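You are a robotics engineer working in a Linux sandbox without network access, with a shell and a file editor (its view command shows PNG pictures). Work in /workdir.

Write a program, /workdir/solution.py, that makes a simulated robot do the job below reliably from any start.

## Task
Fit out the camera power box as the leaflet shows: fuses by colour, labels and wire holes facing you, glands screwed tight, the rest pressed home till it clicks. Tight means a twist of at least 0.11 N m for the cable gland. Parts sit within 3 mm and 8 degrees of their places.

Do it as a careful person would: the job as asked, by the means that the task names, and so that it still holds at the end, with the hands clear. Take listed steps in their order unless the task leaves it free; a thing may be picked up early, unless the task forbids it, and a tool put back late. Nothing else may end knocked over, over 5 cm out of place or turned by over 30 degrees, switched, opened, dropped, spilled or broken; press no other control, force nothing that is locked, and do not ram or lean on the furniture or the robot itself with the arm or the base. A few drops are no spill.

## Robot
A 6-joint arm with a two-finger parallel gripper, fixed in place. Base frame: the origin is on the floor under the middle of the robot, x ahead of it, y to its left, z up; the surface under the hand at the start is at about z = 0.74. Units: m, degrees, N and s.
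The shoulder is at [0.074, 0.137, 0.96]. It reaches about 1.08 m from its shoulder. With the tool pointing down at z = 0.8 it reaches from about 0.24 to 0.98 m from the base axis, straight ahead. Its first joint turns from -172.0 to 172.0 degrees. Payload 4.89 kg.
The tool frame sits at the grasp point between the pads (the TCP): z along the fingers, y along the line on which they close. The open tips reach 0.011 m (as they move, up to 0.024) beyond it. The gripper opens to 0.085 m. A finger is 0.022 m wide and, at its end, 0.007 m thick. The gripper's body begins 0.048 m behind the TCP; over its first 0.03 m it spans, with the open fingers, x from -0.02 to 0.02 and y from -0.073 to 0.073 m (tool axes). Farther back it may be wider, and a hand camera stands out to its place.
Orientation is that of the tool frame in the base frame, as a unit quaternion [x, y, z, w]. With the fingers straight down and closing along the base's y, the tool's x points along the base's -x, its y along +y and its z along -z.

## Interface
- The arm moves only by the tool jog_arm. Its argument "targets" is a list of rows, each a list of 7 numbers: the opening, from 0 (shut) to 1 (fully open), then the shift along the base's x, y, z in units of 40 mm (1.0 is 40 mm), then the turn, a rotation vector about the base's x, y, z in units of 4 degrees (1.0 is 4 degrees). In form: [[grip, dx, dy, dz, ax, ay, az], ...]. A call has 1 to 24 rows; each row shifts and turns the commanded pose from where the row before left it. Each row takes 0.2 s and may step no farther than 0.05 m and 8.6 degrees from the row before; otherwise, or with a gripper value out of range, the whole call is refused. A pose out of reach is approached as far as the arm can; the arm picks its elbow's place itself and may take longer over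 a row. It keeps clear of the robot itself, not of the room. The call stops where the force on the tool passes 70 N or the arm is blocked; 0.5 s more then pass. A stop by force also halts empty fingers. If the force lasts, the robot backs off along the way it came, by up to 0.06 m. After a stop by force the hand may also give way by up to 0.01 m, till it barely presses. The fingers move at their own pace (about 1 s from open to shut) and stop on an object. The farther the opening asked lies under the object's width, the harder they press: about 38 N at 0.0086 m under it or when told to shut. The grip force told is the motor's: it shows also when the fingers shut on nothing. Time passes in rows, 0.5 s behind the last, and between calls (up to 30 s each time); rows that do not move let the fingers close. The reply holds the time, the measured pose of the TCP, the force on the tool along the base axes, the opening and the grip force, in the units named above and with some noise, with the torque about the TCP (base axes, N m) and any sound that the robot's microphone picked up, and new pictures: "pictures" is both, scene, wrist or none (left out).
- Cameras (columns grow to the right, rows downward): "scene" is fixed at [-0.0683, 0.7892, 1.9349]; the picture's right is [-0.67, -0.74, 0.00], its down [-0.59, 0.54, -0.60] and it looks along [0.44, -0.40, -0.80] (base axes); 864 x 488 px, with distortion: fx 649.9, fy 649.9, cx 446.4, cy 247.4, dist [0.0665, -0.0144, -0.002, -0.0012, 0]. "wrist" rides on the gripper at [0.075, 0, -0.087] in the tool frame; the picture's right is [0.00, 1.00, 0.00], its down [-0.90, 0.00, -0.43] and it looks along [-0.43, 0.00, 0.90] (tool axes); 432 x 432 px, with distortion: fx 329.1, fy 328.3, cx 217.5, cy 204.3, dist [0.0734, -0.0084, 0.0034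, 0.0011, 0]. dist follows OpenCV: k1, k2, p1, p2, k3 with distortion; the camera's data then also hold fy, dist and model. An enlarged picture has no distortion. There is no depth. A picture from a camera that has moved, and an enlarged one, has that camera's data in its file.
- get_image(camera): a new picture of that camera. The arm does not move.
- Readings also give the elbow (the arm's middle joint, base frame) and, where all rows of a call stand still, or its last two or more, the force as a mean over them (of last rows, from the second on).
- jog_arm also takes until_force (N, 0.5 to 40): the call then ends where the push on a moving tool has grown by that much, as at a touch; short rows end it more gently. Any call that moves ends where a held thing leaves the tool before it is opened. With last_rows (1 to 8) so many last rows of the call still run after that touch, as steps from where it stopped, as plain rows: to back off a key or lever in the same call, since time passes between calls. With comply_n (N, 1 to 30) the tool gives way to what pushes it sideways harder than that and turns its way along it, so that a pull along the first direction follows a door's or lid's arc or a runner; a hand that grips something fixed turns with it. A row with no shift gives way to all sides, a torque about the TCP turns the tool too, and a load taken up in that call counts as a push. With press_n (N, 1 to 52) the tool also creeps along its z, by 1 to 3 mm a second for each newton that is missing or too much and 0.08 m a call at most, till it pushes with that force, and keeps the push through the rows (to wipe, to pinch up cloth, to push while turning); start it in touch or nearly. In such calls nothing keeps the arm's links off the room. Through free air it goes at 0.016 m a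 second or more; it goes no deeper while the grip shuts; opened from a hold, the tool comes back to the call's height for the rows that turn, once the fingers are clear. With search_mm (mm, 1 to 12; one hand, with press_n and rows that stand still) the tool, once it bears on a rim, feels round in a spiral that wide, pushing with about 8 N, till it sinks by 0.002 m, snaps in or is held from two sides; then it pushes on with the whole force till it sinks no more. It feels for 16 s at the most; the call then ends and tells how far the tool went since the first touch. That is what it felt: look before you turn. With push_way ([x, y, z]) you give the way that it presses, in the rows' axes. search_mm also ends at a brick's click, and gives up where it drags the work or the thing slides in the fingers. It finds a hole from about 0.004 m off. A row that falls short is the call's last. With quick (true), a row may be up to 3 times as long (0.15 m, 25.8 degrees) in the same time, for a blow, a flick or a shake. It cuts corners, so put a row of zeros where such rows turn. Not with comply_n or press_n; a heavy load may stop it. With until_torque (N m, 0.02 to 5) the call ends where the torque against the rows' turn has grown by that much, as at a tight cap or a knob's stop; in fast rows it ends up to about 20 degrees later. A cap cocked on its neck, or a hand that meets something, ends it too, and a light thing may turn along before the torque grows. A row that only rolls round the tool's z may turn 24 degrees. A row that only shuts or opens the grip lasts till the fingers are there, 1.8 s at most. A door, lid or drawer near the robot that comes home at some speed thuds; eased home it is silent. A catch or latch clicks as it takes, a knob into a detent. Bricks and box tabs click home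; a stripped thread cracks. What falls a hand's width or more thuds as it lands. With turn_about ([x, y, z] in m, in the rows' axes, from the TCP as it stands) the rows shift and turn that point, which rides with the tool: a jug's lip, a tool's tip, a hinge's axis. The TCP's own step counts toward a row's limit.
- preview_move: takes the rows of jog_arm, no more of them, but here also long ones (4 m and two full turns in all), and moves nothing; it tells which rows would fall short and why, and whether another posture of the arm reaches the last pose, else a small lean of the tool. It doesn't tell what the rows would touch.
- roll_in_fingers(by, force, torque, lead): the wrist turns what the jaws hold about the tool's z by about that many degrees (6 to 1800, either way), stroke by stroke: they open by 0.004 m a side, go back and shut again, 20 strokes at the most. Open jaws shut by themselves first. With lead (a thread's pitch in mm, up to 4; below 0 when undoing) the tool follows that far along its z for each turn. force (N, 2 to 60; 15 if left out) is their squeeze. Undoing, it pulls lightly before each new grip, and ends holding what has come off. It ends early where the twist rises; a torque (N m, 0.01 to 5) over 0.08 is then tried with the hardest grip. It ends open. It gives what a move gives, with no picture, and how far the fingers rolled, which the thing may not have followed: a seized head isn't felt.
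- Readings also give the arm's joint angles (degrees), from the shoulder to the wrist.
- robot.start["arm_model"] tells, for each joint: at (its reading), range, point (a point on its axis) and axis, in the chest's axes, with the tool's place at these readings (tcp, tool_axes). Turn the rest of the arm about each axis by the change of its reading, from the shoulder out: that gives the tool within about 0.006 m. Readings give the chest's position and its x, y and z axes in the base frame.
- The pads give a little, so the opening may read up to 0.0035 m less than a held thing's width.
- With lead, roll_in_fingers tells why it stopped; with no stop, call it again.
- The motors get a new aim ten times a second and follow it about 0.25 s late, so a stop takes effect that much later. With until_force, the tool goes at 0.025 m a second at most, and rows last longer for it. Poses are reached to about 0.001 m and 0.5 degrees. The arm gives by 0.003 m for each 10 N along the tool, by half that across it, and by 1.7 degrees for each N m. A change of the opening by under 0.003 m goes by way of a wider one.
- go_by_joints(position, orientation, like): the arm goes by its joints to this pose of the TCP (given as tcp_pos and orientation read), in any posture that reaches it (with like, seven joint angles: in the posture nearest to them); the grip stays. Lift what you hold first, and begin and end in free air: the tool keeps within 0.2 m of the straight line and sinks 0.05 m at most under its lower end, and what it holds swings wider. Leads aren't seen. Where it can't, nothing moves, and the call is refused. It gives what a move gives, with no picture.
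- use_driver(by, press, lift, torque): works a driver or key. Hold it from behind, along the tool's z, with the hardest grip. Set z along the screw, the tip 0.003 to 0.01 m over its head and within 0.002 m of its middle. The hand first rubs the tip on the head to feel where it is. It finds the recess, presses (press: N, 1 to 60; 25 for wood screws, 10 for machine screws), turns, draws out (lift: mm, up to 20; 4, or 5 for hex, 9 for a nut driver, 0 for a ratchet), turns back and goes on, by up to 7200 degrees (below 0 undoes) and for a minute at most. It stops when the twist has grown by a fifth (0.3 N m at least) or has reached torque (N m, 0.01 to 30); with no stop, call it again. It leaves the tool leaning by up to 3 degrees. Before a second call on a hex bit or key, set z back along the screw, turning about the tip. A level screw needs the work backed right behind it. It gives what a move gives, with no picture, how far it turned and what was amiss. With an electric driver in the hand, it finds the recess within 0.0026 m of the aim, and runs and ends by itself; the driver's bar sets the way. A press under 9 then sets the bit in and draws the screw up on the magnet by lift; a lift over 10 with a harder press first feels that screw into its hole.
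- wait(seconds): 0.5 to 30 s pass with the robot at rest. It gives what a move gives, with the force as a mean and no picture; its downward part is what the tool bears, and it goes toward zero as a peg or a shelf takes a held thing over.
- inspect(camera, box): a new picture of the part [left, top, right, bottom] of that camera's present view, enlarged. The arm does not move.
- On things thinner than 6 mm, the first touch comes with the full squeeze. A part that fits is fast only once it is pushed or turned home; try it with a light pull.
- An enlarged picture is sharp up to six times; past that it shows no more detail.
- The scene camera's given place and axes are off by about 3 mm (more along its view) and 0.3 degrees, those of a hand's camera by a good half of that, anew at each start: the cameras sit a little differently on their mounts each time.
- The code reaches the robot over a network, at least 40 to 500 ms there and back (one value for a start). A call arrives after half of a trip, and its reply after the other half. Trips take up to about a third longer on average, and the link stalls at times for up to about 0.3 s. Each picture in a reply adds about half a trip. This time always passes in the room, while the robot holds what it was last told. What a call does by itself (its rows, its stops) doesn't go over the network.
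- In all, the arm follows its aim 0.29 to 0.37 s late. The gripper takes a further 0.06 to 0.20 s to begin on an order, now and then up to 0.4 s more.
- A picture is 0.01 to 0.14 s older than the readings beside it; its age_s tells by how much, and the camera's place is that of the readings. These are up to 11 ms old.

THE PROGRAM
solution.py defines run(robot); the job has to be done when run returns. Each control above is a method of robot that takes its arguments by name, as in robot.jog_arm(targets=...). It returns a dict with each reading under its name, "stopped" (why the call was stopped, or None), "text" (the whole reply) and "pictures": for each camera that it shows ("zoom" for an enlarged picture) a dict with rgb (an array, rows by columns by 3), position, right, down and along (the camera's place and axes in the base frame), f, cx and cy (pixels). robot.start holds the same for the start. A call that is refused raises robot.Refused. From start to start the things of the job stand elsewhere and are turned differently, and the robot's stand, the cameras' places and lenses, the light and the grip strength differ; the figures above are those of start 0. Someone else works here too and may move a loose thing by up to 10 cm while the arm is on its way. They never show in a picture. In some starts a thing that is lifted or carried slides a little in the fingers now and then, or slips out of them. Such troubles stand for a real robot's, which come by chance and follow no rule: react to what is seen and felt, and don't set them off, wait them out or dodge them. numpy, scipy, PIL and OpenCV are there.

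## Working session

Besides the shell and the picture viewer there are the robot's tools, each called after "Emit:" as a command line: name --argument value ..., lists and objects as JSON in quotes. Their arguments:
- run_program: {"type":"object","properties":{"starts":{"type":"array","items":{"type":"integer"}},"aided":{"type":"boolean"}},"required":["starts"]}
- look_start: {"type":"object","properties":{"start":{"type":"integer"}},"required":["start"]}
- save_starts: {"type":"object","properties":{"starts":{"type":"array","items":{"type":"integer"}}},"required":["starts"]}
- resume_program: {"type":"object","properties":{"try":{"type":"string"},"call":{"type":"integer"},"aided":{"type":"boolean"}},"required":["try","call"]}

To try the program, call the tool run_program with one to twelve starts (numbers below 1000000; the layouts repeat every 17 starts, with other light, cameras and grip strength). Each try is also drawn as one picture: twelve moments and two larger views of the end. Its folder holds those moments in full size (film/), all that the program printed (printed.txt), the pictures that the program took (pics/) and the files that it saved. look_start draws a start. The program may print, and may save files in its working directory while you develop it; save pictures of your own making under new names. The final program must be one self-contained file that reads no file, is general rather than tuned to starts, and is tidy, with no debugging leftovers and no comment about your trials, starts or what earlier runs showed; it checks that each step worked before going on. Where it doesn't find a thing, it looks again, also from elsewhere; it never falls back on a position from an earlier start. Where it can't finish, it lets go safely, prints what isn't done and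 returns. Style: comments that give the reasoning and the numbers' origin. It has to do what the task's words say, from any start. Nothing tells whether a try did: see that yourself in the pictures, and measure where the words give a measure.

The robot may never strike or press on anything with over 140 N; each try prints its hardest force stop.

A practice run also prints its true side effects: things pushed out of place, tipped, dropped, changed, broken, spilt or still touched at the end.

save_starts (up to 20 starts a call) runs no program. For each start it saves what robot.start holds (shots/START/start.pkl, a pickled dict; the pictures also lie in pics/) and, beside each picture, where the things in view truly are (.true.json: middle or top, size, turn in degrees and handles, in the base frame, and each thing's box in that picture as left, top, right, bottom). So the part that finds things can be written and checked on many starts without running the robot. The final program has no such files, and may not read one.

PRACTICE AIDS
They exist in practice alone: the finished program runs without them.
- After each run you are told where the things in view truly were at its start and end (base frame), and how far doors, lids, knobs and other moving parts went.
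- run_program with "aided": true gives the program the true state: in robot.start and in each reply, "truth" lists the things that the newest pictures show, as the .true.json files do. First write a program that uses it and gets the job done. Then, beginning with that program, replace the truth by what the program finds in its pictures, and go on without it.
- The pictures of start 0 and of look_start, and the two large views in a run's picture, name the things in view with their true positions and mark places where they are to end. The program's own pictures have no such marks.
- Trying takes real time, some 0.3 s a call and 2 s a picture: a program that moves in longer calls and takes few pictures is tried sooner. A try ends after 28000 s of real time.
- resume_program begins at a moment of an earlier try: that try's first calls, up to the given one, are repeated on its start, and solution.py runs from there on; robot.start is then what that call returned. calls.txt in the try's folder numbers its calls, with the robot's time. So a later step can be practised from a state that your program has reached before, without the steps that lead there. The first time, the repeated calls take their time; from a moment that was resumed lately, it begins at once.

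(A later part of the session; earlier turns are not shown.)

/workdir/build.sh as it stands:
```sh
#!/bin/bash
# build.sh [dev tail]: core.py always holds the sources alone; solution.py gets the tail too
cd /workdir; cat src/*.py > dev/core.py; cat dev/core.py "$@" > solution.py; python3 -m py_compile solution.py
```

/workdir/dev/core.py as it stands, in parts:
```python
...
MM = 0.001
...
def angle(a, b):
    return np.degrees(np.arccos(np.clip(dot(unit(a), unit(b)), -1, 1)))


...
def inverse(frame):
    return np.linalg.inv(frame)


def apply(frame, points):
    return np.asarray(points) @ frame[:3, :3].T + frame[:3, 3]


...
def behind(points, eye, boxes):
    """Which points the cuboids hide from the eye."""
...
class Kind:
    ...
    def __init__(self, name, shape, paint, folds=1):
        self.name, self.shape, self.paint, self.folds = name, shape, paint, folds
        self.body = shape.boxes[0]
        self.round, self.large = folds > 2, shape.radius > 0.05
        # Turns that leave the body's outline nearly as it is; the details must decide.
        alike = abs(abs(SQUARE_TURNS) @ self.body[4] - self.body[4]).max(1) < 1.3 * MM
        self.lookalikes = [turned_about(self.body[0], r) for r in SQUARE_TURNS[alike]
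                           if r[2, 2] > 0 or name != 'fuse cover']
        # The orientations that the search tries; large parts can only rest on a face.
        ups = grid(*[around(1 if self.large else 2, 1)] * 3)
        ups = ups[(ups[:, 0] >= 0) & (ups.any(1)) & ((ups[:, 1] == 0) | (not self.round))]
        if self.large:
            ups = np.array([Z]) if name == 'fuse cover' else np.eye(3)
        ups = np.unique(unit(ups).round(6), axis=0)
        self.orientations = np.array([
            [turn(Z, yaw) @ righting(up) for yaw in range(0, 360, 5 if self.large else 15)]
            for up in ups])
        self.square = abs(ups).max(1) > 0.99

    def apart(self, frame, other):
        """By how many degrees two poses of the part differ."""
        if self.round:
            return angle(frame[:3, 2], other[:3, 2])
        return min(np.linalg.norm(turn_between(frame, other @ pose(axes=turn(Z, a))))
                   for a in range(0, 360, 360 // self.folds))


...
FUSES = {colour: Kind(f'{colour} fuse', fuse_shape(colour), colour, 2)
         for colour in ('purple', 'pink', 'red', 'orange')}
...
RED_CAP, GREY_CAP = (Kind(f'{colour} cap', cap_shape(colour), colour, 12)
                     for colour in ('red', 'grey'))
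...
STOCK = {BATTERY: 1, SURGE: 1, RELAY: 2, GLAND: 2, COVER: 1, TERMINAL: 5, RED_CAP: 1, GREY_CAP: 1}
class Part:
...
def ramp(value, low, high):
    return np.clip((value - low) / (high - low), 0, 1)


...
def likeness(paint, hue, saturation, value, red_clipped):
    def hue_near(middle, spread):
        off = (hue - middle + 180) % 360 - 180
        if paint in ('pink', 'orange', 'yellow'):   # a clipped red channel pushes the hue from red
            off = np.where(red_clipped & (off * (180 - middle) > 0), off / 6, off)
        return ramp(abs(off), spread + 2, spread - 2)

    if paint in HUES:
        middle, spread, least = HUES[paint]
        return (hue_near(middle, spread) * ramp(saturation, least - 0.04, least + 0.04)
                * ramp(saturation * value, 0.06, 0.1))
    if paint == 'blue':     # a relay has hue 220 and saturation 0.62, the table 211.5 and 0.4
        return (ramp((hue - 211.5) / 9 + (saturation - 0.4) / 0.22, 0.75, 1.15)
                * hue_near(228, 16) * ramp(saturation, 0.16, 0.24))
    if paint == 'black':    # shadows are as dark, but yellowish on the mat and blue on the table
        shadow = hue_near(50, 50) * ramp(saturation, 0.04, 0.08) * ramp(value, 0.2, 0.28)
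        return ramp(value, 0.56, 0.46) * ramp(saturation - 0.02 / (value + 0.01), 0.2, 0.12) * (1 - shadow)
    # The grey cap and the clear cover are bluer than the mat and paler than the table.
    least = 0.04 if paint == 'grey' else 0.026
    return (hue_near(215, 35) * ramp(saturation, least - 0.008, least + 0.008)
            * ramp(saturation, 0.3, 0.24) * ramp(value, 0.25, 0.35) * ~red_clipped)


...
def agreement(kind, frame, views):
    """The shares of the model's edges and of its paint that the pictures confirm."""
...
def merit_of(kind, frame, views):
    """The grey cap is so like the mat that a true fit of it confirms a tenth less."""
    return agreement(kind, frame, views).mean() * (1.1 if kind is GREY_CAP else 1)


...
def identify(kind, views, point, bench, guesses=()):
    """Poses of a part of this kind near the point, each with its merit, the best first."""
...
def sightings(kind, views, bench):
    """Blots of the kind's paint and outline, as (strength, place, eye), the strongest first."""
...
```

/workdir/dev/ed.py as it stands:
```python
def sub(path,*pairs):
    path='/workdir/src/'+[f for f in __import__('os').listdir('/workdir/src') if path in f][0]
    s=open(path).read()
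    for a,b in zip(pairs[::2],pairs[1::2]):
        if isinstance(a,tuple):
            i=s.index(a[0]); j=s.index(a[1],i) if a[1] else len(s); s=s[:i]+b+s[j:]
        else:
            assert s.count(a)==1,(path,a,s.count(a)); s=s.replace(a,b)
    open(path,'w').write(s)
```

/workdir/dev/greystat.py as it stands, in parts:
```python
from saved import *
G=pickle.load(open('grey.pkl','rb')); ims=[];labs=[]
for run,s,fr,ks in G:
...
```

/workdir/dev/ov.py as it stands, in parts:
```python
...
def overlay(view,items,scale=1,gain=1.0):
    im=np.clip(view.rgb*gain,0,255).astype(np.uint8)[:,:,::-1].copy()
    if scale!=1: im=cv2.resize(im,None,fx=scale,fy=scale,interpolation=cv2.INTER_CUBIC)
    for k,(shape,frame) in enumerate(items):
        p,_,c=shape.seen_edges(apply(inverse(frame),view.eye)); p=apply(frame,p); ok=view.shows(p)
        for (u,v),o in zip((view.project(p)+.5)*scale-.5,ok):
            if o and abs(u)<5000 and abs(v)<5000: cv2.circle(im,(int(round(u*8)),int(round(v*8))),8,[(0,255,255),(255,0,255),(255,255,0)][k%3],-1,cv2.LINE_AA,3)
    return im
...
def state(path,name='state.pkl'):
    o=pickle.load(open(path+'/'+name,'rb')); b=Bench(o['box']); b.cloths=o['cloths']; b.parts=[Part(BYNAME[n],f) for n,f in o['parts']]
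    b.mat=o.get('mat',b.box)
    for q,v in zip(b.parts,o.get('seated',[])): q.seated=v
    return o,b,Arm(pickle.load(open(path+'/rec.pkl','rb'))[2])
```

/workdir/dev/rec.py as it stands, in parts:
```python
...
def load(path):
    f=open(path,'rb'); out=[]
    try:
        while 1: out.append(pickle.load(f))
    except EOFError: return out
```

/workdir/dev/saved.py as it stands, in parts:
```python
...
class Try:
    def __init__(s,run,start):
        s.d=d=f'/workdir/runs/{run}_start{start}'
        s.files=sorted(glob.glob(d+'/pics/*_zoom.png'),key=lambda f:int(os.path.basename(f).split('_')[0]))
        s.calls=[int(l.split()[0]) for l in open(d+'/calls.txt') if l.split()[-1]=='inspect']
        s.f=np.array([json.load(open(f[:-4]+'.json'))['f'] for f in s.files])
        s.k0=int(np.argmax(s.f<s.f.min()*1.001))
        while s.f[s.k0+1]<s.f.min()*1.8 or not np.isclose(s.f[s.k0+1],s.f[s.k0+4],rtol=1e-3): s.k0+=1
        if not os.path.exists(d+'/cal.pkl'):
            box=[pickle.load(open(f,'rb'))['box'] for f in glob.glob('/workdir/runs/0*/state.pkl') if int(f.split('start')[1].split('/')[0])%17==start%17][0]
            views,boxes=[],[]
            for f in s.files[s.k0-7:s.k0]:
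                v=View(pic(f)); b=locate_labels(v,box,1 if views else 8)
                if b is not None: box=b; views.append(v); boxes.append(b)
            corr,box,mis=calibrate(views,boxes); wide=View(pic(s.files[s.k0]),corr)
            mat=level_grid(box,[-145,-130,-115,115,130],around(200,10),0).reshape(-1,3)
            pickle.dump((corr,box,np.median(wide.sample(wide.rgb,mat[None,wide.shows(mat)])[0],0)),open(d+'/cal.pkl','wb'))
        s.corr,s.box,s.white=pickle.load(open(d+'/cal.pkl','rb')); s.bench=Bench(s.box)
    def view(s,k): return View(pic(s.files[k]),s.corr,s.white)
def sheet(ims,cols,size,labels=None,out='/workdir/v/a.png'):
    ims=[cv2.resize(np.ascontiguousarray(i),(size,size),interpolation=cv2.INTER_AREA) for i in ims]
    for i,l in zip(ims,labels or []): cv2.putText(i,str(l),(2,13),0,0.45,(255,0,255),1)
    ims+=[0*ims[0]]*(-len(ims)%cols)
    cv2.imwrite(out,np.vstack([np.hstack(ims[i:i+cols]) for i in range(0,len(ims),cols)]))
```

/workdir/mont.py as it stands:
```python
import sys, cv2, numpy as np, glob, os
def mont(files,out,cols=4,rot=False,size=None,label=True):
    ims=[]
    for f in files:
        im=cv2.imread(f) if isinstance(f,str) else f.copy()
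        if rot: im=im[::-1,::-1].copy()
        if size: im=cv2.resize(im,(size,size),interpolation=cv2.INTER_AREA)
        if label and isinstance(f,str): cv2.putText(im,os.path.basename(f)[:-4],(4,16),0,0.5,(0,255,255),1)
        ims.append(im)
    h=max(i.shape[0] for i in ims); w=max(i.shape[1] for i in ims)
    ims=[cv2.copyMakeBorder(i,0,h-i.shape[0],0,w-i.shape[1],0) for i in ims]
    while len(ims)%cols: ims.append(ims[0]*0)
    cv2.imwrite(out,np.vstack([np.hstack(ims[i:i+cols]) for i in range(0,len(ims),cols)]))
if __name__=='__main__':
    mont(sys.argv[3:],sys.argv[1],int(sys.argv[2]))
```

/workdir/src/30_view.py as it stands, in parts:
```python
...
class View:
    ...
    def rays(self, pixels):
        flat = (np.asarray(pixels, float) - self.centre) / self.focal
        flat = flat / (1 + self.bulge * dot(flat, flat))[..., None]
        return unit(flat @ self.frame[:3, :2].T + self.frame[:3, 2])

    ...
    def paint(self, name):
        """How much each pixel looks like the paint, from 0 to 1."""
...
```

View /workdir/v/a.png

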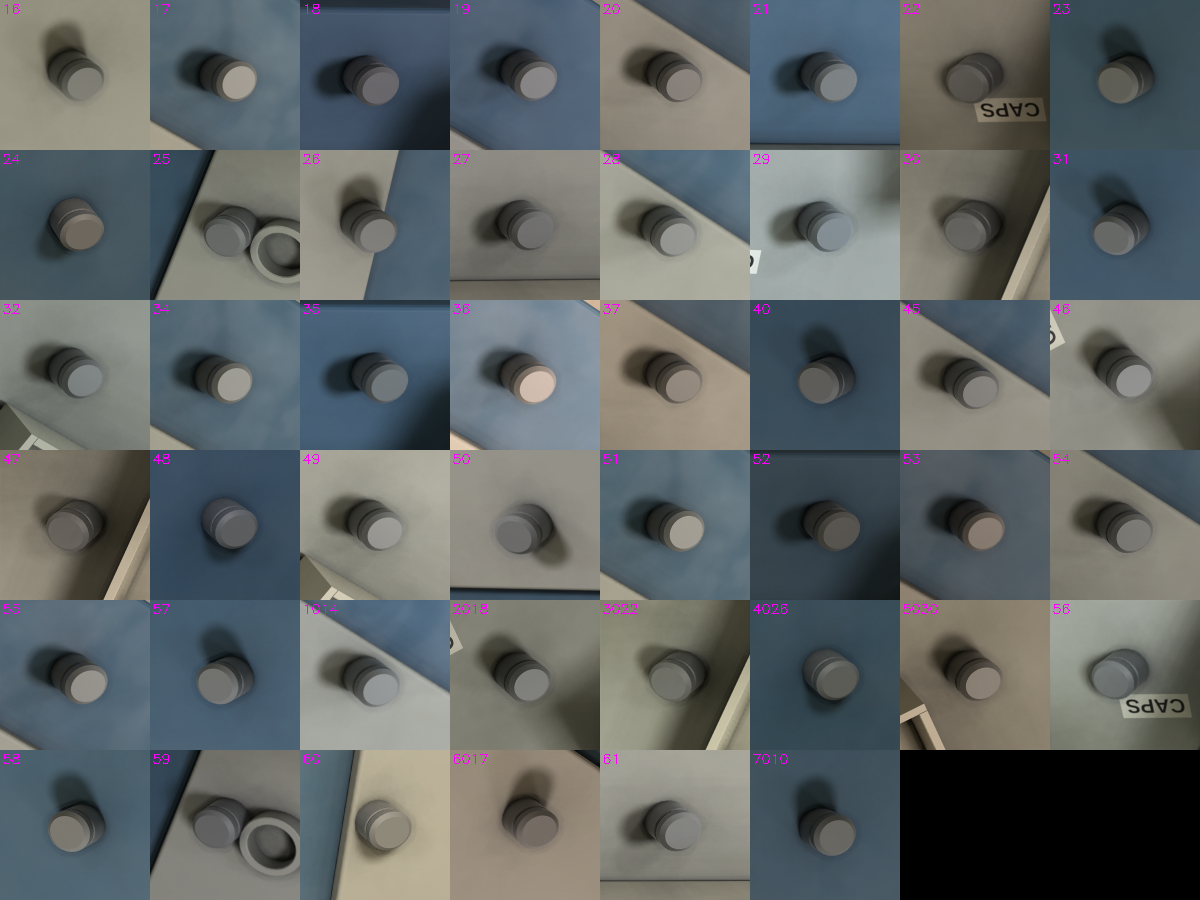

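```bash
cd /workdir/dev; export OMP_NUM_THREADS=1 OPENBLAS_NUM_THREADS=1; cat ov.py | head -40; cat > greyeval.py <<'E'
from saved import *
import core,sys
G=pickle.load(open('grey.pkl','rb'))
lay={}
for f in sorted(glob.glob('/workdir/runs/0*/state.pkl')):
    o=pickle.load(open(f,'rb')); s=int(f.split('start')[1].split('/')[0]); lay[s%17]=o
KN={k.name:k for k in [*STOCK,*FUSES.values()]}
old=core.likeness
def variant(name):
    def f(paint,hue,sat,val,rc):
        if paint!='grey' or name=='old': return old(paint,hue,sat,val,rc)
        blue=sat*np.cos(np.radians(hue-220))
        near=ramp(abs(hue-215),37,33)
        top=ramp(sat,0.3,0.24)*~rc
        if name=='a': return near*ramp(sat,0.018,0.034)*top*ramp(val,.25,.35)
        if name=='b':
            least=0.018+0.022*ramp(val,0.75,1.05)
            return near*ramp(sat-least,-0.008,0.008)*top*ramp(val,.25,.35)
        if name=='c':
            least=0.018+0.022*ramp(val,0.75,1.05)
            return ramp(abs(hue-215),55,45)*ramp(blue-least,-0.008,0.008)*top*ramp(val,.25,.35)
        if name=='d':
            least=0.018+0.07*np.maximum(val-0.75,0)
            return ramp(abs(hue-215),55,45)*ramp(sat-least,-0.008,0.008)*top*ramp(val,.25,.35)
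    return f
names=sys.argv[2:]; res={}
for run,s,fr,ks in G[int(sys.argv[1])::2]:
    if len(ks)<2: continue
    T=Try(run,s); p=apply(fr,GREY_CAP.shape.middle); o=lay[s%17]
    parts=[Part(KN[n],T.box@inverse(o['box'])@f) for n,f in o['parts'] if n!='grey cap' and 'fuse' not in n.replace('fuse cover','')]
    known=np.vstack([q.boxes for q in parts]); line=f'{s:5d} {s%17:2d}'
    for name in names:
        core.likeness=variant(name)
        views=[T.view(k) for k in range(T.k0+1,T.k0+17)]
        tried=[];st=0;fs=[]
        for strength,place,eye in sightings(GREY_CAP,views,T.bench):
            if np.linalg.norm(place-p)<15*MM: st=max(st,strength); continue
            if not(behind(place[None]-0.01*(eye-place),eye,known)[0] or any(np.linalg.norm(place-t)<GREY_CAP.shape.radius for t in tried)):
                tried.append(place); fs.append(strength)
        vs=[T.view(k) for k in ks[:2]]; fits=identify(GREY_CAP,vs,p+np.array([3,-2,2])*MM,T.bench)
        m=fits[0][0] if fits else 0; e=np.linalg.norm(apply(fits[0][1],GREY_CAP.shape.middle)-p)/MM if fits else 99
        line+=f' | {name} st {st:.2f} false {max(fs,default=0):.2f} rank {sum(f>st for f in fs)} m {m:.2f} e {e:.1f}'
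    print(line,flush=True)
E
(python3 greyeval.py 0 old a b d > g0.txt &  python3 greyeval.py 1 old a b d > g1.txt; wait); sort -k2,2n g0.txt g1.txt
```

```text
from core import *
import pickle,sys,time
sys.path.insert(0,'/workdir')
from mont import mont
np.set_printoptions(precision=2,suppress=True,linewidth=200)
def overlay(view,items,scale=1,gain=1.0):
    im=np.clip(view.rgb*gain,0,255).astype(np.uint8)[:,:,::-1].copy()
    if scale!=1: im=cv2.resize(im,None,fx=scale,fy=scale,interpolation=cv2.INTER_CUBIC)
    for k,(shape,frame) in enumerate(items):
        p,_,c=shape.seen_edges(apply(inverse(frame),view.eye)); p=apply(frame,p); ok=view.shows(p)
        for (u,v),o in zip((view.project(p)+.5)*scale-.5,ok):
            if o and abs(u)<5000 and abs(v)<5000: cv2.circle(im,(int(round(u*8)),int(round(v*8))),8,[(0,255,255),(255,0,255),(255,255,0)][k%3],-1,cv2.LINE_AA,3)
    return im
import glob
def dataset(s):
    o=pickle.load(open(glob.glob(f'/workdir/runs/00[56]_start{s}/out.pkl')[0],'rb'))
    o['views']=[View(p,o['corr'],h) for p,h in o['survey']]
    o['closeups']=[(t,[View(p,o['corr'],h) for p,h in vs]) for t,vs in o['close']]
    mat=apply(o['box'],grid([-130,-115,115,130],np.arange(-150,151,10),[0])*MM)
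    w=np.median(np.vstack([v.sample(v.rgb,mat[None])[0][v.shows(mat)] for v in o['views']]),0); o['white']=w
    for v in o['views']+[v for t,vs in o['closeups'] for v in vs]: v.white=np.float32(w)
    return o
STARTS=(0,1,2,3,4,5,6,7,8,9,10,12,15)

COL=dict(purple=(200,0,130),pink=(200,150,255),red=(0,0,255),orange=(0,128,255),yellow=(0,255,255),green=(0,200,0),blue=(255,60,0),black=(90,90,90),grey=(255,255,200))
def paints(v): return np.uint8(np.clip(sum(v.paint(n)[...,None]*c for n,c in COL.items()),0,255))
KIND={'standby battery':BATTERY,'green terminal block':TERMINAL,'plug-in relay':RELAY,'surge guard':SURGE,'fuse cover':COVER,'red terminal cap':RED_CAP,'grey terminal cap':GREY_CAP,'cable gland':GLAND,**{c+' blade fuse':k for c,k in FUSES.items()}}
def differs(kind,a,b):
    if kind.round: return angle(a[:3,2],b[:3,2])
    return min(np.linalg.norm(turn_between(a,b@pose(axes=turn(Z,360/kind.folds*k)))) for k in range(kind.folds))
BYNAME={k.name:k for k in [*STOCK,*FUSES.values()]}
def topview(b,centre,half=60,px=400,extra=()):
    im=np.full((px,px,3),255,np.uint8); inv=inverse(b.box); c=apply(inv,centre)
    def draw(boxes,col):
        for bx in boxes:
            P=apply(inv,bx[0]+(grid([-1,1],[-1,1],[-1,1])*bx[4])@bx[1:4])-c
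            cv2.polylines(im,[cv2.convexHull(np.int32(np.clip(px/2-P[:,[1,0]]/MM*px/2/half,-9000,9000)))],True,col,1,cv2.LINE_AA)
    draw(b.obstacles(*b.parts),(150,150,150))
    for p in b.parts: draw(p.boxes,COL.get(p.kind.paint,(0,0,0)))
    for e in extra: draw(e,(0,0,0))
   17  0 | old st 0.76 false 0.28 rank 0 m 0.98 e 0.0 | a st 0.76 false 0.44 rank 0 m 1.00 e 0.0 | b st 0.76 false 0.29 rank 0 m 1.01 e 0.0 | d st 0.75 false 0.57 rank 0 m 0.98 e 0.0
   34  0 | old st 0.73 false 0.37 rank 0 m 0.86 e 0.0 | a st 0.73 false 0.36 rank 0 m 0.92 e 0.0 | b st 0.73 false 0.43 rank 0 m 0.93 e 0.0 | d st 0.73 false 0.47 rank 0 m 0.93 e 0.0
   51  0 | old st 0.79 false 0.36 rank 0 m 0.90 e 0.0 | a st 0.79 false 0.41 rank 0 m 0.96 e 0.0 | b st 0.79 false 0.35 rank 0 m 0.97 e 0.0 | d st 0.79 false 0.34 rank 0 m 0.97 e 0.0
   18  1 | old st 0.72 false 0.26 rank 0 m 0.86 e 0.0 | a st 0.74 false 0.29 rank 0 m 0.94 e 0.0 | b st 0.74 false 0.27 rank 0 m 0.95 e 0.0 | d st 0.74 false 0.49 rank 0 m 0.95 e 0.0
   35  1 | old st 0.73 false 0.25 rank 0 m 0.87 e 0.0 | a st 0.72 false 0.41 rank 0 m 0.96 e 0.0 | b st 0.72 false 0.41 rank 0 m 0.97 e 0.0 | d st 0.72 false 0.45 rank 0 m 0.97 e 0.0
   52  1 | old st 0.63 false 0.44 rank 0 m 0.71 e 0.0 | a st 0.68 false 0.47 rank 0 m 0.73 e 0.0 | b st 0.68 false 0.45 rank 0 m 0.75 e 0.0 | d st 0.69 false 0.68 rank 0 m 0.81 e 0.0
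   19  2 | old st 0.69 false 0.29 rank 0 m 0.89 e 0.0 | a st 0.72 false 0.60 rank 0 m 0.95 e 0.0 | b st 0.72 false 0.42 rank 0 m 0.95 e 0.0 | d st 0.72 false 0.45 rank 0 m 0.95 e 0.0
   36  2 | old st 0.76 false 0.44 rank 0 m 0.88 e 0.0 | a st 0.76 false 0.54 rank 0 m 0.93 e 0.0 | b st 0.76 false 0.44 rank 0 m 0.93 e 0.0 | d st 0.76 false 0.38 rank 0 m 0.88 e 0.0
   53  2 | old st 0.76 false 0.39 rank 0 m 0.89 e 0.0 | a st 0.76 false 0.53 rank 0 m 0.93 e 0.0 | b st 0.76 false 0.54 rank 0 m 0.94 e 0.0 | d st 0.76 false 0.55 rank 0 m 0.94 e 0.0
   20  3 | old st 0.65 false 0.30 rank 0 m 0.90 e 0.0 | a st 0.77 false 0.36 rank 0 m 0.92 e 0.0 | b st 0.78 false 0.34 rank 0 m 0.93 e 0.0 | d st 0.77 false 0.46 rank 0 m 0.93 e 0.0
   37  3 | old st 0.53 false 0.38 rank 0 m 0.87 e 0.0 | a st 0.66 false 0.42 rank 0 m 0.89 e 0.0 | b st 0.68 false 0.37 rank 0 m 0.90 e 0.0 | d st 0.74 false 0.30 rank 0 m 0.90 e 0.0
   54  3 | old st 0.59 false 0.29 rank 0 m 0.90 e 0.0 | a st 0.72 false 0.34 rank 0 m 0.92 e 0.0 | b st 0.76 false 0.29 rank 0 m 0.93 e 0.0 | d st 0.77 false 0.48 rank 0 m 0.93 e 0.0
   21  4 | old st 0.74 false 0.41 rank 0 m 0.97 e 0.0 | a st 0.74 false 0.47 rank 0 m 0.97 e 0.0 | b st 0.74 false 0.55 rank 0 m 0.97 e 0.0 | d st 0.74 false 0.55 rank 0 m 0.97 e 0.0
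   55  4 | old st 0.73 false 0.43 rank 0 m 0.94 e 0.0 | a st 0.73 false 0.49 rank 0 m 0.95 e 0.0 | b st 0.73 false 0.43 rank 0 m 0.95 e 0.0 | d st 0.73 false 0.47 rank 0 m 0.95 e 0.0
   22  5 | old st 0.52 false 0.48 rank 0 m 0.77 e 0.0 | a st 0.64 false 0.62 rank 0 m 0.83 e 0.0 | b st 0.68 false 0.48 rank 0 m 0.85 e 0.0 | d st 0.70 false 0.55 rank 0 m 0.85 e 0.0
   56  5 | old st 0.49 false 0.44 rank 0 m 0.81 e 0.0 | a st 0.69 false 0.55 rank 0 m 0.89 e 0.0 | b st 0.74 false 0.44 rank 0 m 0.90 e 0.0 | d st 0.74 false 0.41 rank 0 m 0.91 e 0.0
   23  6 | old st 0.79 false 0.42 rank 0 m 0.89 e 0.0 | a st 0.81 false 0.51 rank 0 m 0.92 e 0.0 | b st 0.81 false 0.52 rank 0 m 0.93 e 0.0 | d st 0.81 false 0.53 rank 0 m 0.93 e 0.0
   40  6 | old st 0.79 false 0.48 rank 0 m 0.90 e 0.0 | a st 0.80 false 0.50 rank 0 m 0.92 e 0.0 | b st 0.80 false 0.50 rank 0 m 0.92 e 0.0 | d st 0.80 false 0.52 rank 0 m 0.92 e 0.0
   57  6 | old st 0.77 false 0.49 rank 0 m 0.89 e 0.0 | a st 0.79 false 0.50 rank 0 m 0.94 e 0.0 | b st 0.79 false 0.50 rank 0 m 0.94 e 0.0 | d st 0.79 false 0.52 rank 0 m 0.95 e 0.0
 7010  6 | old st 0.79 false 0.32 rank 0 m 0.83 e 0.0 | a st 0.81 false 0.49 rank 0 m 0.92 e 0.0 | b st 0.81 false 0.51 rank 0 m 0.92 e 0.0 | d st 0.81 false 0.53 rank 0 m 0.92 e 0.0
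   24  7 | old st 0.60 false 0.50 rank 0 m 0.75 e 0.0 | a st 0.74 false 0.55 rank 0 m 0.85 e 0.0 | b st 0.77 false 0.52 rank 0 m 0.91 e 0.0 | d st 0.78 false 0.48 rank 0 m 0.99 e 0.0
   58  7 | old st 0.66 false 0.48 rank 0 m 0.65 e 0.0 | a st 0.75 false 0.53 rank 0 m 0.87 e 0.0 | b st 0.78 false 0.48 rank 0 m 0.90 e 0.0 | d st 0.78 false 0.45 rank 0 m 0.90 e 0.0
   25  8 | old st 0.54 false 0.21 rank 0 m 0.75 e 0.0 | a st 0.74 false 0.36 rank 0 m 0.83 e 0.0 | b st 0.78 false 0.21 rank 0 m 0.84 e 0.0 | d st 0.79 false 0.32 rank 0 m 0.88 e 0.0
   59  8 | old st 0.59 false 0.24 rank 0 m 0.80 e 0.0 | a st 0.80 false 0.28 rank 0 m 0.86 e 0.0 | b st 0.79 false 0.25 rank 0 m 0.88 e 0.0 | d st 0.78 false 0.49 rank 0 m 0.88 e 0.0
   26  9 | old st 0.62 false 0.35 rank 0 m 0.82 e 0.0 | a st 0.71 false 0.35 rank 0 m 0.85 e 0.0 | b st 0.75 false 0.35 rank 0 m 0.85 e 0.0 | d st 0.75 false 0.47 rank 0 m 0.86 e 0.0
   60  9 | old st 0.48 false 0.51 rank 1 m 0.87 e 0.0 | a st 0.64 false 0.56 rank 0 m 0.97 e 0.0 | b st 0.68 false 0.50 rank 0 m 0.98 e 0.0 | d st 0.69 false 0.50 rank 0 m 0.98 e 0.0
   27 10 | old st 0.64 false 0.27 rank 0 m 0.90 e 0.0 | a st 0.73 false 0.27 rank 0 m 0.93 e 0.0 | b st 0.76 false 0.25 rank 0 m 0.94 e 0.0 | d st 0.76 false 0.60 rank 0 m 0.94 e 0.0
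   61 10 | old st 0.58 false 0.37 rank 0 m 0.87 e 0.0 | a st 0.69 false 0.42 rank 0 m 0.92 e 0.0 | b st 0.72 false 0.37 rank 0 m 0.93 e 0.0 | d st 0.73 false 0.62 rank 0 m 0.93 e 0.0
   28 11 | old st 0.62 false 0.45 rank 0 m 0.91 e 0.0 | a st 0.69 false 0.49 rank 0 m 0.93 e 0.0 | b st 0.68 false 0.54 rank 0 m 0.93 e 0.0 | d st 0.68 false 0.56 rank 0 m 0.93 e 0.0
   45 11 | old st 0.60 false 0.33 rank 0 m 0.91 e 0.0 | a st 0.70 false 0.38 rank 0 m 0.93 e 0.0 | b st 0.72 false 0.42 rank 0 m 0.94 e 0.0 | d st 0.71 false 0.51 rank 0 m 0.94 e 0.0
 1014 11 | old st 0.64 false 0.26 rank 0 m 0.91 e 0.0 | a st 0.70 false 0.42 rank 0 m 0.92 e 0.0 | b st 0.71 false 0.53 rank 0 m 0.93 e 0.0 | d st 0.71 false 0.54 rank 0 m 0.93 e 0.0
   29 12 | old st 0.75 false 0.43 rank 0 m 0.91 e 0.0 | a st 0.76 false 0.44 rank 0 m 0.94 e 0.0 | b st 0.75 false 0.52 rank 0 m 0.95 e 0.0 | d st 0.75 false 0.52 rank 0 m 0.96 e 0.0
   46 12 | old st 0.58 false 0.33 rank 0 m 0.82 e 0.0 | a st 0.70 false 0.48 rank 0 m 0.84 e 0.0 | b st 0.74 false 0.33 rank 0 m 0.85 e 0.0 | d st 0.76 false 0.47 rank 0 m 0.85 e 0.0
 2018 12 | old st 0.69 false 0.29 rank 0 m 0.84 e 0.0 | a st 0.76 false 0.52 rank 0 m 0.86 e 0.0 | b st 0.75 false 0.48 rank 0 m 0.87 e 0.0 | d st 0.74 false 0.51 rank 0 m 0.87 e 0.0
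   30 13 | old st 0.58 false 0.33 rank 0 m 0.78 e 0.0 | a st 0.71 false 0.37 rank 0 m 0.84 e 0.0 | b st 0.74 false 0.35 rank 0 m 0.85 e 0.0 | d st 0.74 false 0.61 rank 0 m 0.85 e 0.0
   47 13 | old st 0.55 false 0.48 rank 0 m 0.74 e 0.0 | a st 0.66 false 0.49 rank 0 m 0.84 e 0.0 | b st 0.71 false 0.48 rank 0 m 0.85 e 0.0 | d st 0.71 false 0.46 rank 0 m 0.86 e 0.0
 3022 13 | old st 0.60 false 0.53 rank 0 m 0.72 e 0.0 | a st 0.68 false 0.56 rank 0 m 0.83 e 0.0 | b st 0.74 false 0.53 rank 0 m 0.84 e 0.0 | d st 0.73 false 0.45 rank 0 m 0.84 e 0.0
   31 14 | old st 0.69 false 0.31 rank 0 m 0.87 e 0.0 | a st 0.80 false 0.49 rank 0 m 0.90 e 0.0 | b st 0.80 false 0.39 rank 0 m 0.90 e 0.0 | d st 0.80 false 0.44 rank 0 m 0.92 e 0.0
   48 14 | old st 0.76 false 0.32 rank 0 m 0.98 e 0.0 | a st 0.80 false 0.35 rank 0 m 0.99 e 0.0 | b st 0.80 false 0.45 rank 0 m 0.99 e 0.0 | d st 0.80 false 0.47 rank 0 m 0.99 e 0.0
 4026 14 | old st 0.80 false 0.32 rank 0 m 1.00 e 0.0 | a st 0.80 false 0.50 rank 0 m 1.00 e 0.0 | b st 0.80 false 0.55 rank 0 m 1.01 e 0.0 | d st 0.80 false 0.56 rank 0 m 1.01 e 0.0
   32 15 | old st 0.67 false 0.23 rank 0 m 0.88 e 0.0 | a st 0.75 false 0.45 rank 0 m 0.91 e 0.0 | b st 0.78 false 0.46 rank 0 m 0.92 e 0.0 | d st 0.78 false 0.52 rank 0 m 0.93 e 0.0
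   49 15 | old st 0.63 false 0.29 rank 0 m 0.85 e 0.1 | a st 0.75 false 0.37 rank 0 m 0.87 e 0.1 | b st 0.77 false 0.29 rank 0 m 0.88 e 0.1 | d st 0.78 false 0.51 rank 0 m 0.88 e 0.1
 5030 15 | old st 0.62 false 0.21 rank 0 m 0.83 e 0.1 | a st 0.72 false 0.44 rank 0 m 0.85 e 0.0 | b st 0.74 false 0.26 rank 0 m 0.86 e 0.0 | d st 0.75 false 0.51 rank 0 m 0.86 e 0.0
   16 16 | old st 0.54 false 0.42 rank 0 m 0.71 e 0.0 | a st 0.70 false 0.49 rank 0 m 0.80 e 0.0 | b st 0.75 false 0.42 rank 0 m 0.81 e 0.0 | d st 0.75 false 0.50 rank 0 m 0.82 e 0.0
   50 16 | old st 0.59 false 0.27 rank 0 m 0.91 e 0.0 | a st 0.75 false 0.46 rank 0 m 0.97 e 0.0 | b st 0.79 false 0.46 rank 0 m 0.97 e 0.0 | d st 0.79 false 0.49 rank 0 m 0.98 e 0.0
 6017 16 | old st 0.41 false 0.32 rank 0 m 0.65 e 0.0 | a st 0.65 false 0.49 rank 0 m 0.79 e 0.0 | b st 0.70 false 0.31 rank 0 m 0.80 e 0.0 | d st 0.72 false 0.43 rank 0 m 0.81 e 0.0
```

```bash
cd /workdir/dev; export OMP_NUM_THREADS=1 OPENBLAS_NUM_THREADS=1; python3 - <<'E'
from ed import sub
sub('30_',"""    # The grey cap and the clear cover are bluer than the mat and paler than the table.
    least = 0.04 if paint == 'grey' else 0.026
""","""    # The grey cap and the clear cover are bluer than the mat by 3 to 7 %, and paler than the
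    # table. Paper labels and well-lit mat are nearly as blue as the cap, but brighter.
    least = 0.018 + 0.022 * ramp(value, 0.75, 1.05) if paint == 'grey' else 0.026
""")
E
cd ..; ./build.sh; cd dev; cat > greyfalse.py <<'E'
from saved import *
G={g[1]:g for g in pickle.load(open('grey.pkl','rb'))}; ims=[];labs=[]
for s in map(int,sys.argv[1:]):
    run,s,fr,ks=G[s]; T=Try(run,s); p0=apply(fr,GREY_CAP.shape.middle); k=T.k0+17; seen=[]
    while k<len(T.files)-1:
        a,b=T.view(k),T.view(k+1)
        if abs(T.f[k]/T.f[ks[0]]-1)<0.35 and abs(T.f[k+1]/T.f[k]-1)<0.05 and 0.15<np.linalg.norm(a.eye-b.eye)<0.3:
            N=np.zeros((3,3));S=np.zeros(3)
            for v in (a,b):
                r=v.rays([216,216]); N+=np.eye(3)-np.outer(r,r); S+=v.eye-r*(r@v.eye)
            p=np.linalg.solve(N,S)
            if np.linalg.norm(p-p0)>0.03 and sum(np.linalg.norm(p-q)<0.015 for q in seen)<1:
                seen.append(p); fits=identify(GREY_CAP,[a,b],p,T.bench)
                m=fits[0][0] if fits else 0
                if m>0.4: ims.append(overlay(a,[(GREY_CAP.shape,fits[0][1])])); labs.append(f'{s} {m:.2f} {agreement(GREY_CAP,fits[0][1],[a,b]).round(2)}')
            k+=2
        else: k+=1
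    print(s,len(seen))
sheet(ims,6,200,labs)
E
python3 greyfalse.py 6017 25 59 60 22
```

```text
6017 32
25 24
59 24
60 31
22 27
```

View /workdir/v/a.png

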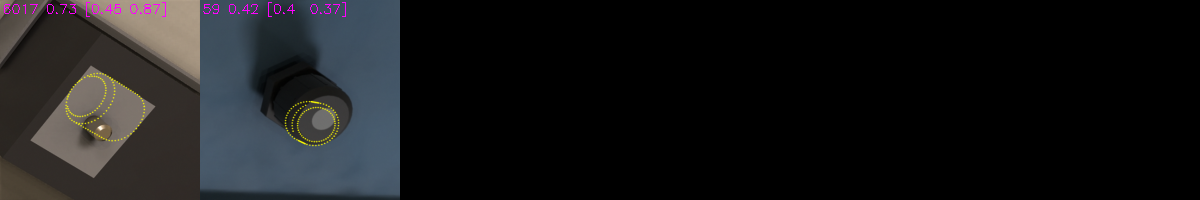

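```bash
cd /workdir/dev; export OMP_NUM_THREADS=1 OPENBLAS_NUM_THREADS=1; python3 - <<'E'
from ed import sub
sub('37_',('def merit_of','def within'),'''def merit_of(kind, frame, views):
    """The grey cap is so like the mat that even a true fit confirms only two thirds of its paint."""
    return agreement(kind, frame, views) @ ((0.7, 0.36) if kind is GREY_CAP else (0.5, 0.5))


''')
E
cd ..; ./build.sh; cd dev; python3 - <<'E'
from saved import *
out=[]
for run,s,fr,ks in pickle.load(open('grey.pkl','rb')):
    if len(ks)<2: continue
    T=Try(run,s); p=apply(fr,GREY_CAP.shape.middle); vs=[T.view(k) for k in ks[:2]]
    fits=identify(GREY_CAP,vs,p+np.array([3,-2,2])*MM,T.bench); m,f=fits[0]
    riv=max([a for a,b in fits if GREY_CAP.apart(b,f)>25],default=0)
    out.append((round(m,2),s,round(m-riv,2),agreement(GREY_CAP,f,vs).round(2).tolist(),round(angle(f[:3,2],Z))))
for o in sorted(out)[:10]: print(o)
print(min(o[2] for o in out),max(o[4] for o in out))
E
cat ../src/20_shapes.py | sed -n 1,210p
```

```text
(np.float64(0.76), 52, np.float64(0.13), [0.79, 0.58], 0)
(np.float64(0.81), 16, np.float64(0.17), [0.81, 0.67], 0)
(np.float64(0.81), 6017, np.float64(0.16), [0.84, 0.62], 0)
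(np.float64(0.82), 22, np.float64(0.17), [0.78, 0.76], 1)
(np.float64(0.82), 25, np.float64(0.14), [0.79, 0.74], 0)
(np.float64(0.83), 46, np.float64(0.17), [0.82, 0.72], 1)
(np.float64(0.84), 26, np.float64(0.15), [0.83, 0.72], 0)
(np.float64(0.84), 30, np.float64(0.17), [0.85, 0.69], 0)
(np.float64(0.84), 59, np.float64(0.16), [0.79, 0.81], 0)
(np.float64(0.84), 3022, np.float64(0.16), [0.84, 0.69], 1)
0.13 1
# ------------------------------------------------------------------ shapes

class Shape:
    """Convex solids and painted patches (given in mm), kept as sample points.

    An edge sample holds its place, its direction, the normals of its two faces,
    the radius that rounds it and whether it shows only as an outline. A face
    sample holds its place, its normal and its paint.
    """

    def __init__(self, step):
        self.step = step * MM
        self.edges, self.faces = np.zeros((0, 14)), np.zeros((0, 6))
        self.paints = np.zeros(0, str)
        self.solids, self.corners, self.boxes = [], np.zeros((0, 3)), cuboids()
        self.middle, self.radius = np.zeros(3), 0.0

    def block(self, limits, paint, rounding=0.0):
        x0, x1, y0, y1, z0, z1 = np.array(limits) + rounding * np.array([1, -1] * 3)
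        outline = [(x0, y0), (x1, y0), (x1, y1), (x0, y1)]
        return self._solid([[(x, y, z) for x, y in outline] for z in (z0, z1)], paint, rounding)

    def lathe(self, profile, paint, at=(0, 0), sides=24):
        """A solid of revolution from (radius, height) pairs, bottom first."""
        return self._solid([circle(*at, z, r, sides) for r, z in profile], paint, 0.0)

    def patch(self, outline, normal, paint):
        outline = np.array(outline, float) * MM
        if cross(outline[1] - outline[0], outline[2] - outline[1]) @ normal < 0:
            outline = outline[::-1]
        places = self.faces[:, :3]
        self._keep_faces((abs((places - outline[0]) @ normal) > 0.2 * MM)
                         | (self._inset(places, outline, normal) < -0.4 * MM))
        self._face(outline, normal, paint, 0.0)
        for a, b in zip(outline, np.roll(outline, -1, 0)):
            self._edge(a, b, normal, normal, 0.0, False)
        return self

    def _solid(self, rings, paint, rounding):
        rings, rounding = np.array(rings, float) * MM, rounding * MM
        after = np.roll(rings, -1, 1)
        sides = unit(cross(after[:-1] - rings[:-1], rings[1:] - rings[:-1]))
        for level, k in np.ndindex(rings.shape[:2]):
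            top = level == len(sides)
            self._edge(rings[level, k], after[level, k], sides[level - 1, k] if level else -Z,
                       Z if top else sides[level, k], rounding, False)
            if not top:
                self._edge(rings[level, k], rings[level + 1, k], sides[level, k - 1],
                           sides[level, k], rounding, rings.shape[1] > 6)
                self._face(np.array([rings[level, k], after[level, k], after[level + 1, k],
                                     rings[level + 1, k]]), sides[level, k], paint, rounding)
        self._face(rings[-1], Z, paint, rounding)
        self._face(rings[0][::-1], -Z, paint, rounding)
        points = rings.reshape(-1, 3)
        self.solids.append(np.unique(ConvexHull(points).equations.round(7), axis=0)
                           - [0, 0, 0, rounding])
        points = points + np.sign(points - points.mean(0)) * rounding
        self.corners = np.vstack([self.corners, points])
        self.boxes = np.vstack([self.boxes, cuboids(np.c_[points.min(0), points.max(0)] / MM)])
        self.middle = (self.corners.min(0) + self.corners.max(0)) / 2
        self.radius = np.linalg.norm(self.corners - self.middle, axis=1).max()
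        return self

    def _edge(self, a, b, normal, other, rounding, smooth):
        count = max(1, round(np.linalg.norm(b - a) / self.step))
        rest = [*unit(b - a), *normal, *other, rounding, smooth]
        self.edges = np.vstack([self.edges] + [[*(a + (b - a) * (k + 0.5) / count), *rest]
                                               for k in range(count)])

    def _face(self, outline, normal, paint, rounding):
        middle, along = outline.mean(0), unit(outline[1] - outline[0])
        steps = around(np.linalg.norm(outline - middle, axis=1).max(), 1.2 * self.step)
        places = middle + grid(steps, steps) @ np.array([along, cross(normal, along)])
        places = places[self._inset(places, outline, normal) > 0.4 * MM] + rounding * normal
        self.faces = np.vstack([self.faces, np.c_[places, np.tile(normal, (len(places), 1))]])
        self.paints = np.r_[self.paints, np.full(len(places), paint)]

    def _keep_faces(self, keep):
        self.faces, self.paints = self.faces[keep], self.paints[keep]

    @staticmethod
    def _inset(places, outline, normal):
        inward = unit(cross(normal, np.roll(outline, -1, 0) - outline))
        return (places @ inward.T - dot(outline, inward)).min(1, initial=1.0)

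    def _hidden(self, points, eye):
        """Which points the shape itself hides; a ray may graze a solid by 1.5 mm."""
        hidden, way = np.zeros(len(points), bool), unit(eye - points)
        for planes in self.solids:
            rate = way @ planes[:, :3].T + 1e-12
            meet = -(points @ planes[:, :3].T + planes[:, 3] + 0.1 * MM) / rate
            enter = np.where(rate < 0, meet, 0).max(1)
            hidden |= np.where(rate > 0, meet, 1).min(1) - enter > 1.5 * MM
        return hidden

    def seen_edges(self, eye):
        """Edge points seen from the eye, their sideways normals, and which are outline."""
        e = self.edges
        sight = unit(eye - e[:, :3])
        one, other = dot(sight, e[:, 6:9]), dot(sight, e[:, 9:12])
        outline = one * other <= 0
        # A crease beside a face seen nearly edge on merges with the outline.
        seen = outline | ((np.minimum(one, other) > 0.12) & (e[:, 13] == 0))
        e, sight, outline = e[seen], sight[seen], outline[seen]
        bisector, sideways = unit(e[:, 6:9] + e[:, 9:12]), unit(cross(e[:, 3:6], sight))
        sideways[dot(sideways, bisector) < 0] *= -1
        points = e[:, :3] + e[:, 12:13] * np.where(outline[:, None], sideways, bisector)
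        seen = ~self._hidden(points, eye)
        clear = outline | (dot(e[:, 6:9], e[:, 9:12]) > 0.999)
        return points[seen], sideways[seen], clear[seen]

    def seen_faces(self, eye):
        """Face points seen from the eye, their paints, and how squarely each is seen."""
        facing = dot(unit(eye - self.faces[:, :3]), self.faces[:, 3:])
        seen = np.flatnonzero(facing > 0.15)
        seen = seen[~self._hidden(self.faces[seen, :3], eye)]
        return self.faces[seen, :3], self.paints[seen], facing[seen]


def circle(x, y, z, radius, sides=24):
    a = np.arange(sides) * 2 * np.pi / sides
    return np.c_[x + radius * np.cos(a), y + radius * np.sin(a), np.full(sides, z)]


def level_patch(x, y, length, width, z):
    x0, x1, y0, y1 = span(x, y, length, width, z, z)[:4]
    return [(x0, y0, z), (x1, y0, z), (x1, y1, z), (x0, y1, z)]


def front_patch(x, y, width, z0, z1):
    return [(x, y - width / 2, z0), (x, y + width / 2, z0),
            (x, y + width / 2, z1), (x, y - width / 2, z1)]


# The parts' sizes are triangulated from close pictures. Each part's frame is the
# one that it has in the box: origin under its middle, z up, its front facing -x.

BLADE = 6.5       # the length of a fuse's blades


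def fuse_shape(colour):
    shape = Shape(1.0).block(span(0, 0, 19.1, 5.0, BLADE, 18.8), colour, 0.5)
    for x in (-4.65, 4.65):
        shape.block(span(x, 0, 5.2, 0.7, 0, BLADE), 'other')
    return shape


def terminal_shape():
    shape = Shape(1.0).block(span(0, 0, 14, 15.2, 6.8, 22.6), 'green', 0.5)
    shape.block(span(0, 0, 6.7, 14, 0, 6.8), 'green', 0.5)
    for y in (-5.1, 0, 5.1):
        shape.patch(front_patch(-7, y, 3.4, 10.8, 16), -X, 'other')     # wire holes
        shape.patch(circle(1.5, y, 22.6, 1.7, 8), Z, 'other')           # screws
    return shape


def module_shape(colour, width, height):
    shape = Shape(1.5).block(span(0, 0, 20, width, 6.8, height), colour, 1.0)
    shape.block(span(0, 0, 10.5, 19.5, 0, 6.8), 'black')
    return shape.patch(front_patch(-10, 0, width - 5.5, height - 15.3, height - 3), -X, 'other')


def gland_shape():
    shape = Shape(1.5).lathe([(11, 13), (11, 28.5), (8.5, 31)], 'black')
    shape.lathe([(13.5, 7), (13.5, 13)], 'black', sides=6)
    shape.lathe([(7.5, 0), (7.5, 7)], 'black')
    return shape.patch(circle(0, 0, 31, 4.1, 16), Z, 'other')


def battery_shape():
    shape = Shape(3.0).block(span(0, 0, 97, 43, 0, 52), 'black')
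    for x, paint in ((POST, 'red'), (-POST, 'other')):
        shape.patch(level_patch(x, 0, 24, 26, 52), Z, paint)
        shape.lathe([(2.5, 52), (2.5, 59.5)], 'any', (x, 0), 8)
    return shape


def cap_shape(colour):
    shape = Shape(1.0).lathe([(7.5, 0), (7.5, 13.4), (6, 15)], colour)
    return shape.patch(circle(0, 0, 0, 3, 12), -Z, 'any')               # the bore


def cover_shape():
    shape = Shape(3.0).block(span(0, 0, 30, 133, 0, 28), 'any')   # only its top shows a tint
    return shape.patch(level_patch(0, 0, 30, 133, 28), Z, 'clear')


# The box's frame: origin under its middle on the mat, x to its back, y to the
# left. Its sizes (mm) are triangulated like those of the parts.
POST = 33.0                                   # battery posts, from its middle
BOARD_TOP = 9.3
COLUMNS = (0, 27, 54, 81, 108)                # y of the five channels
LABEL_X, FUSE_X, TERMINAL_X, MODULE_X = -35.0, -12.0, -58.0, 42.0
SURGE_Y, RELAY_YS = 7.0, (59.0, 105.0)
BOSS_X, BOSS_YS, BOSS_TOP = -64.2, (-105.8, -55.8), 21.5
TRAY = (29.8, -81.2)
BOARD = span(-10, 54, 152, 150, 3, BOARD_TOP)
MAT = span(-10, 0, 300, 760, -8, 0)
FUSE_HOLDERS = [(-95.0, 194.0 + 38 * k) for k in range(5)]


def board_marks():
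    """The labels of the circuit board: flat and sharp, so good to calibrate on."""
    shape = Shape(2.0)
    for y in COLUMNS:
        shape.patch(level_patch(LABEL_X, y, 11, 21, BOARD_TOP), Z, 'other')
        shape.patch(level_patch(-74.0, y, 6, 21, BOARD_TOP), Z, 'other')
    return shape
```

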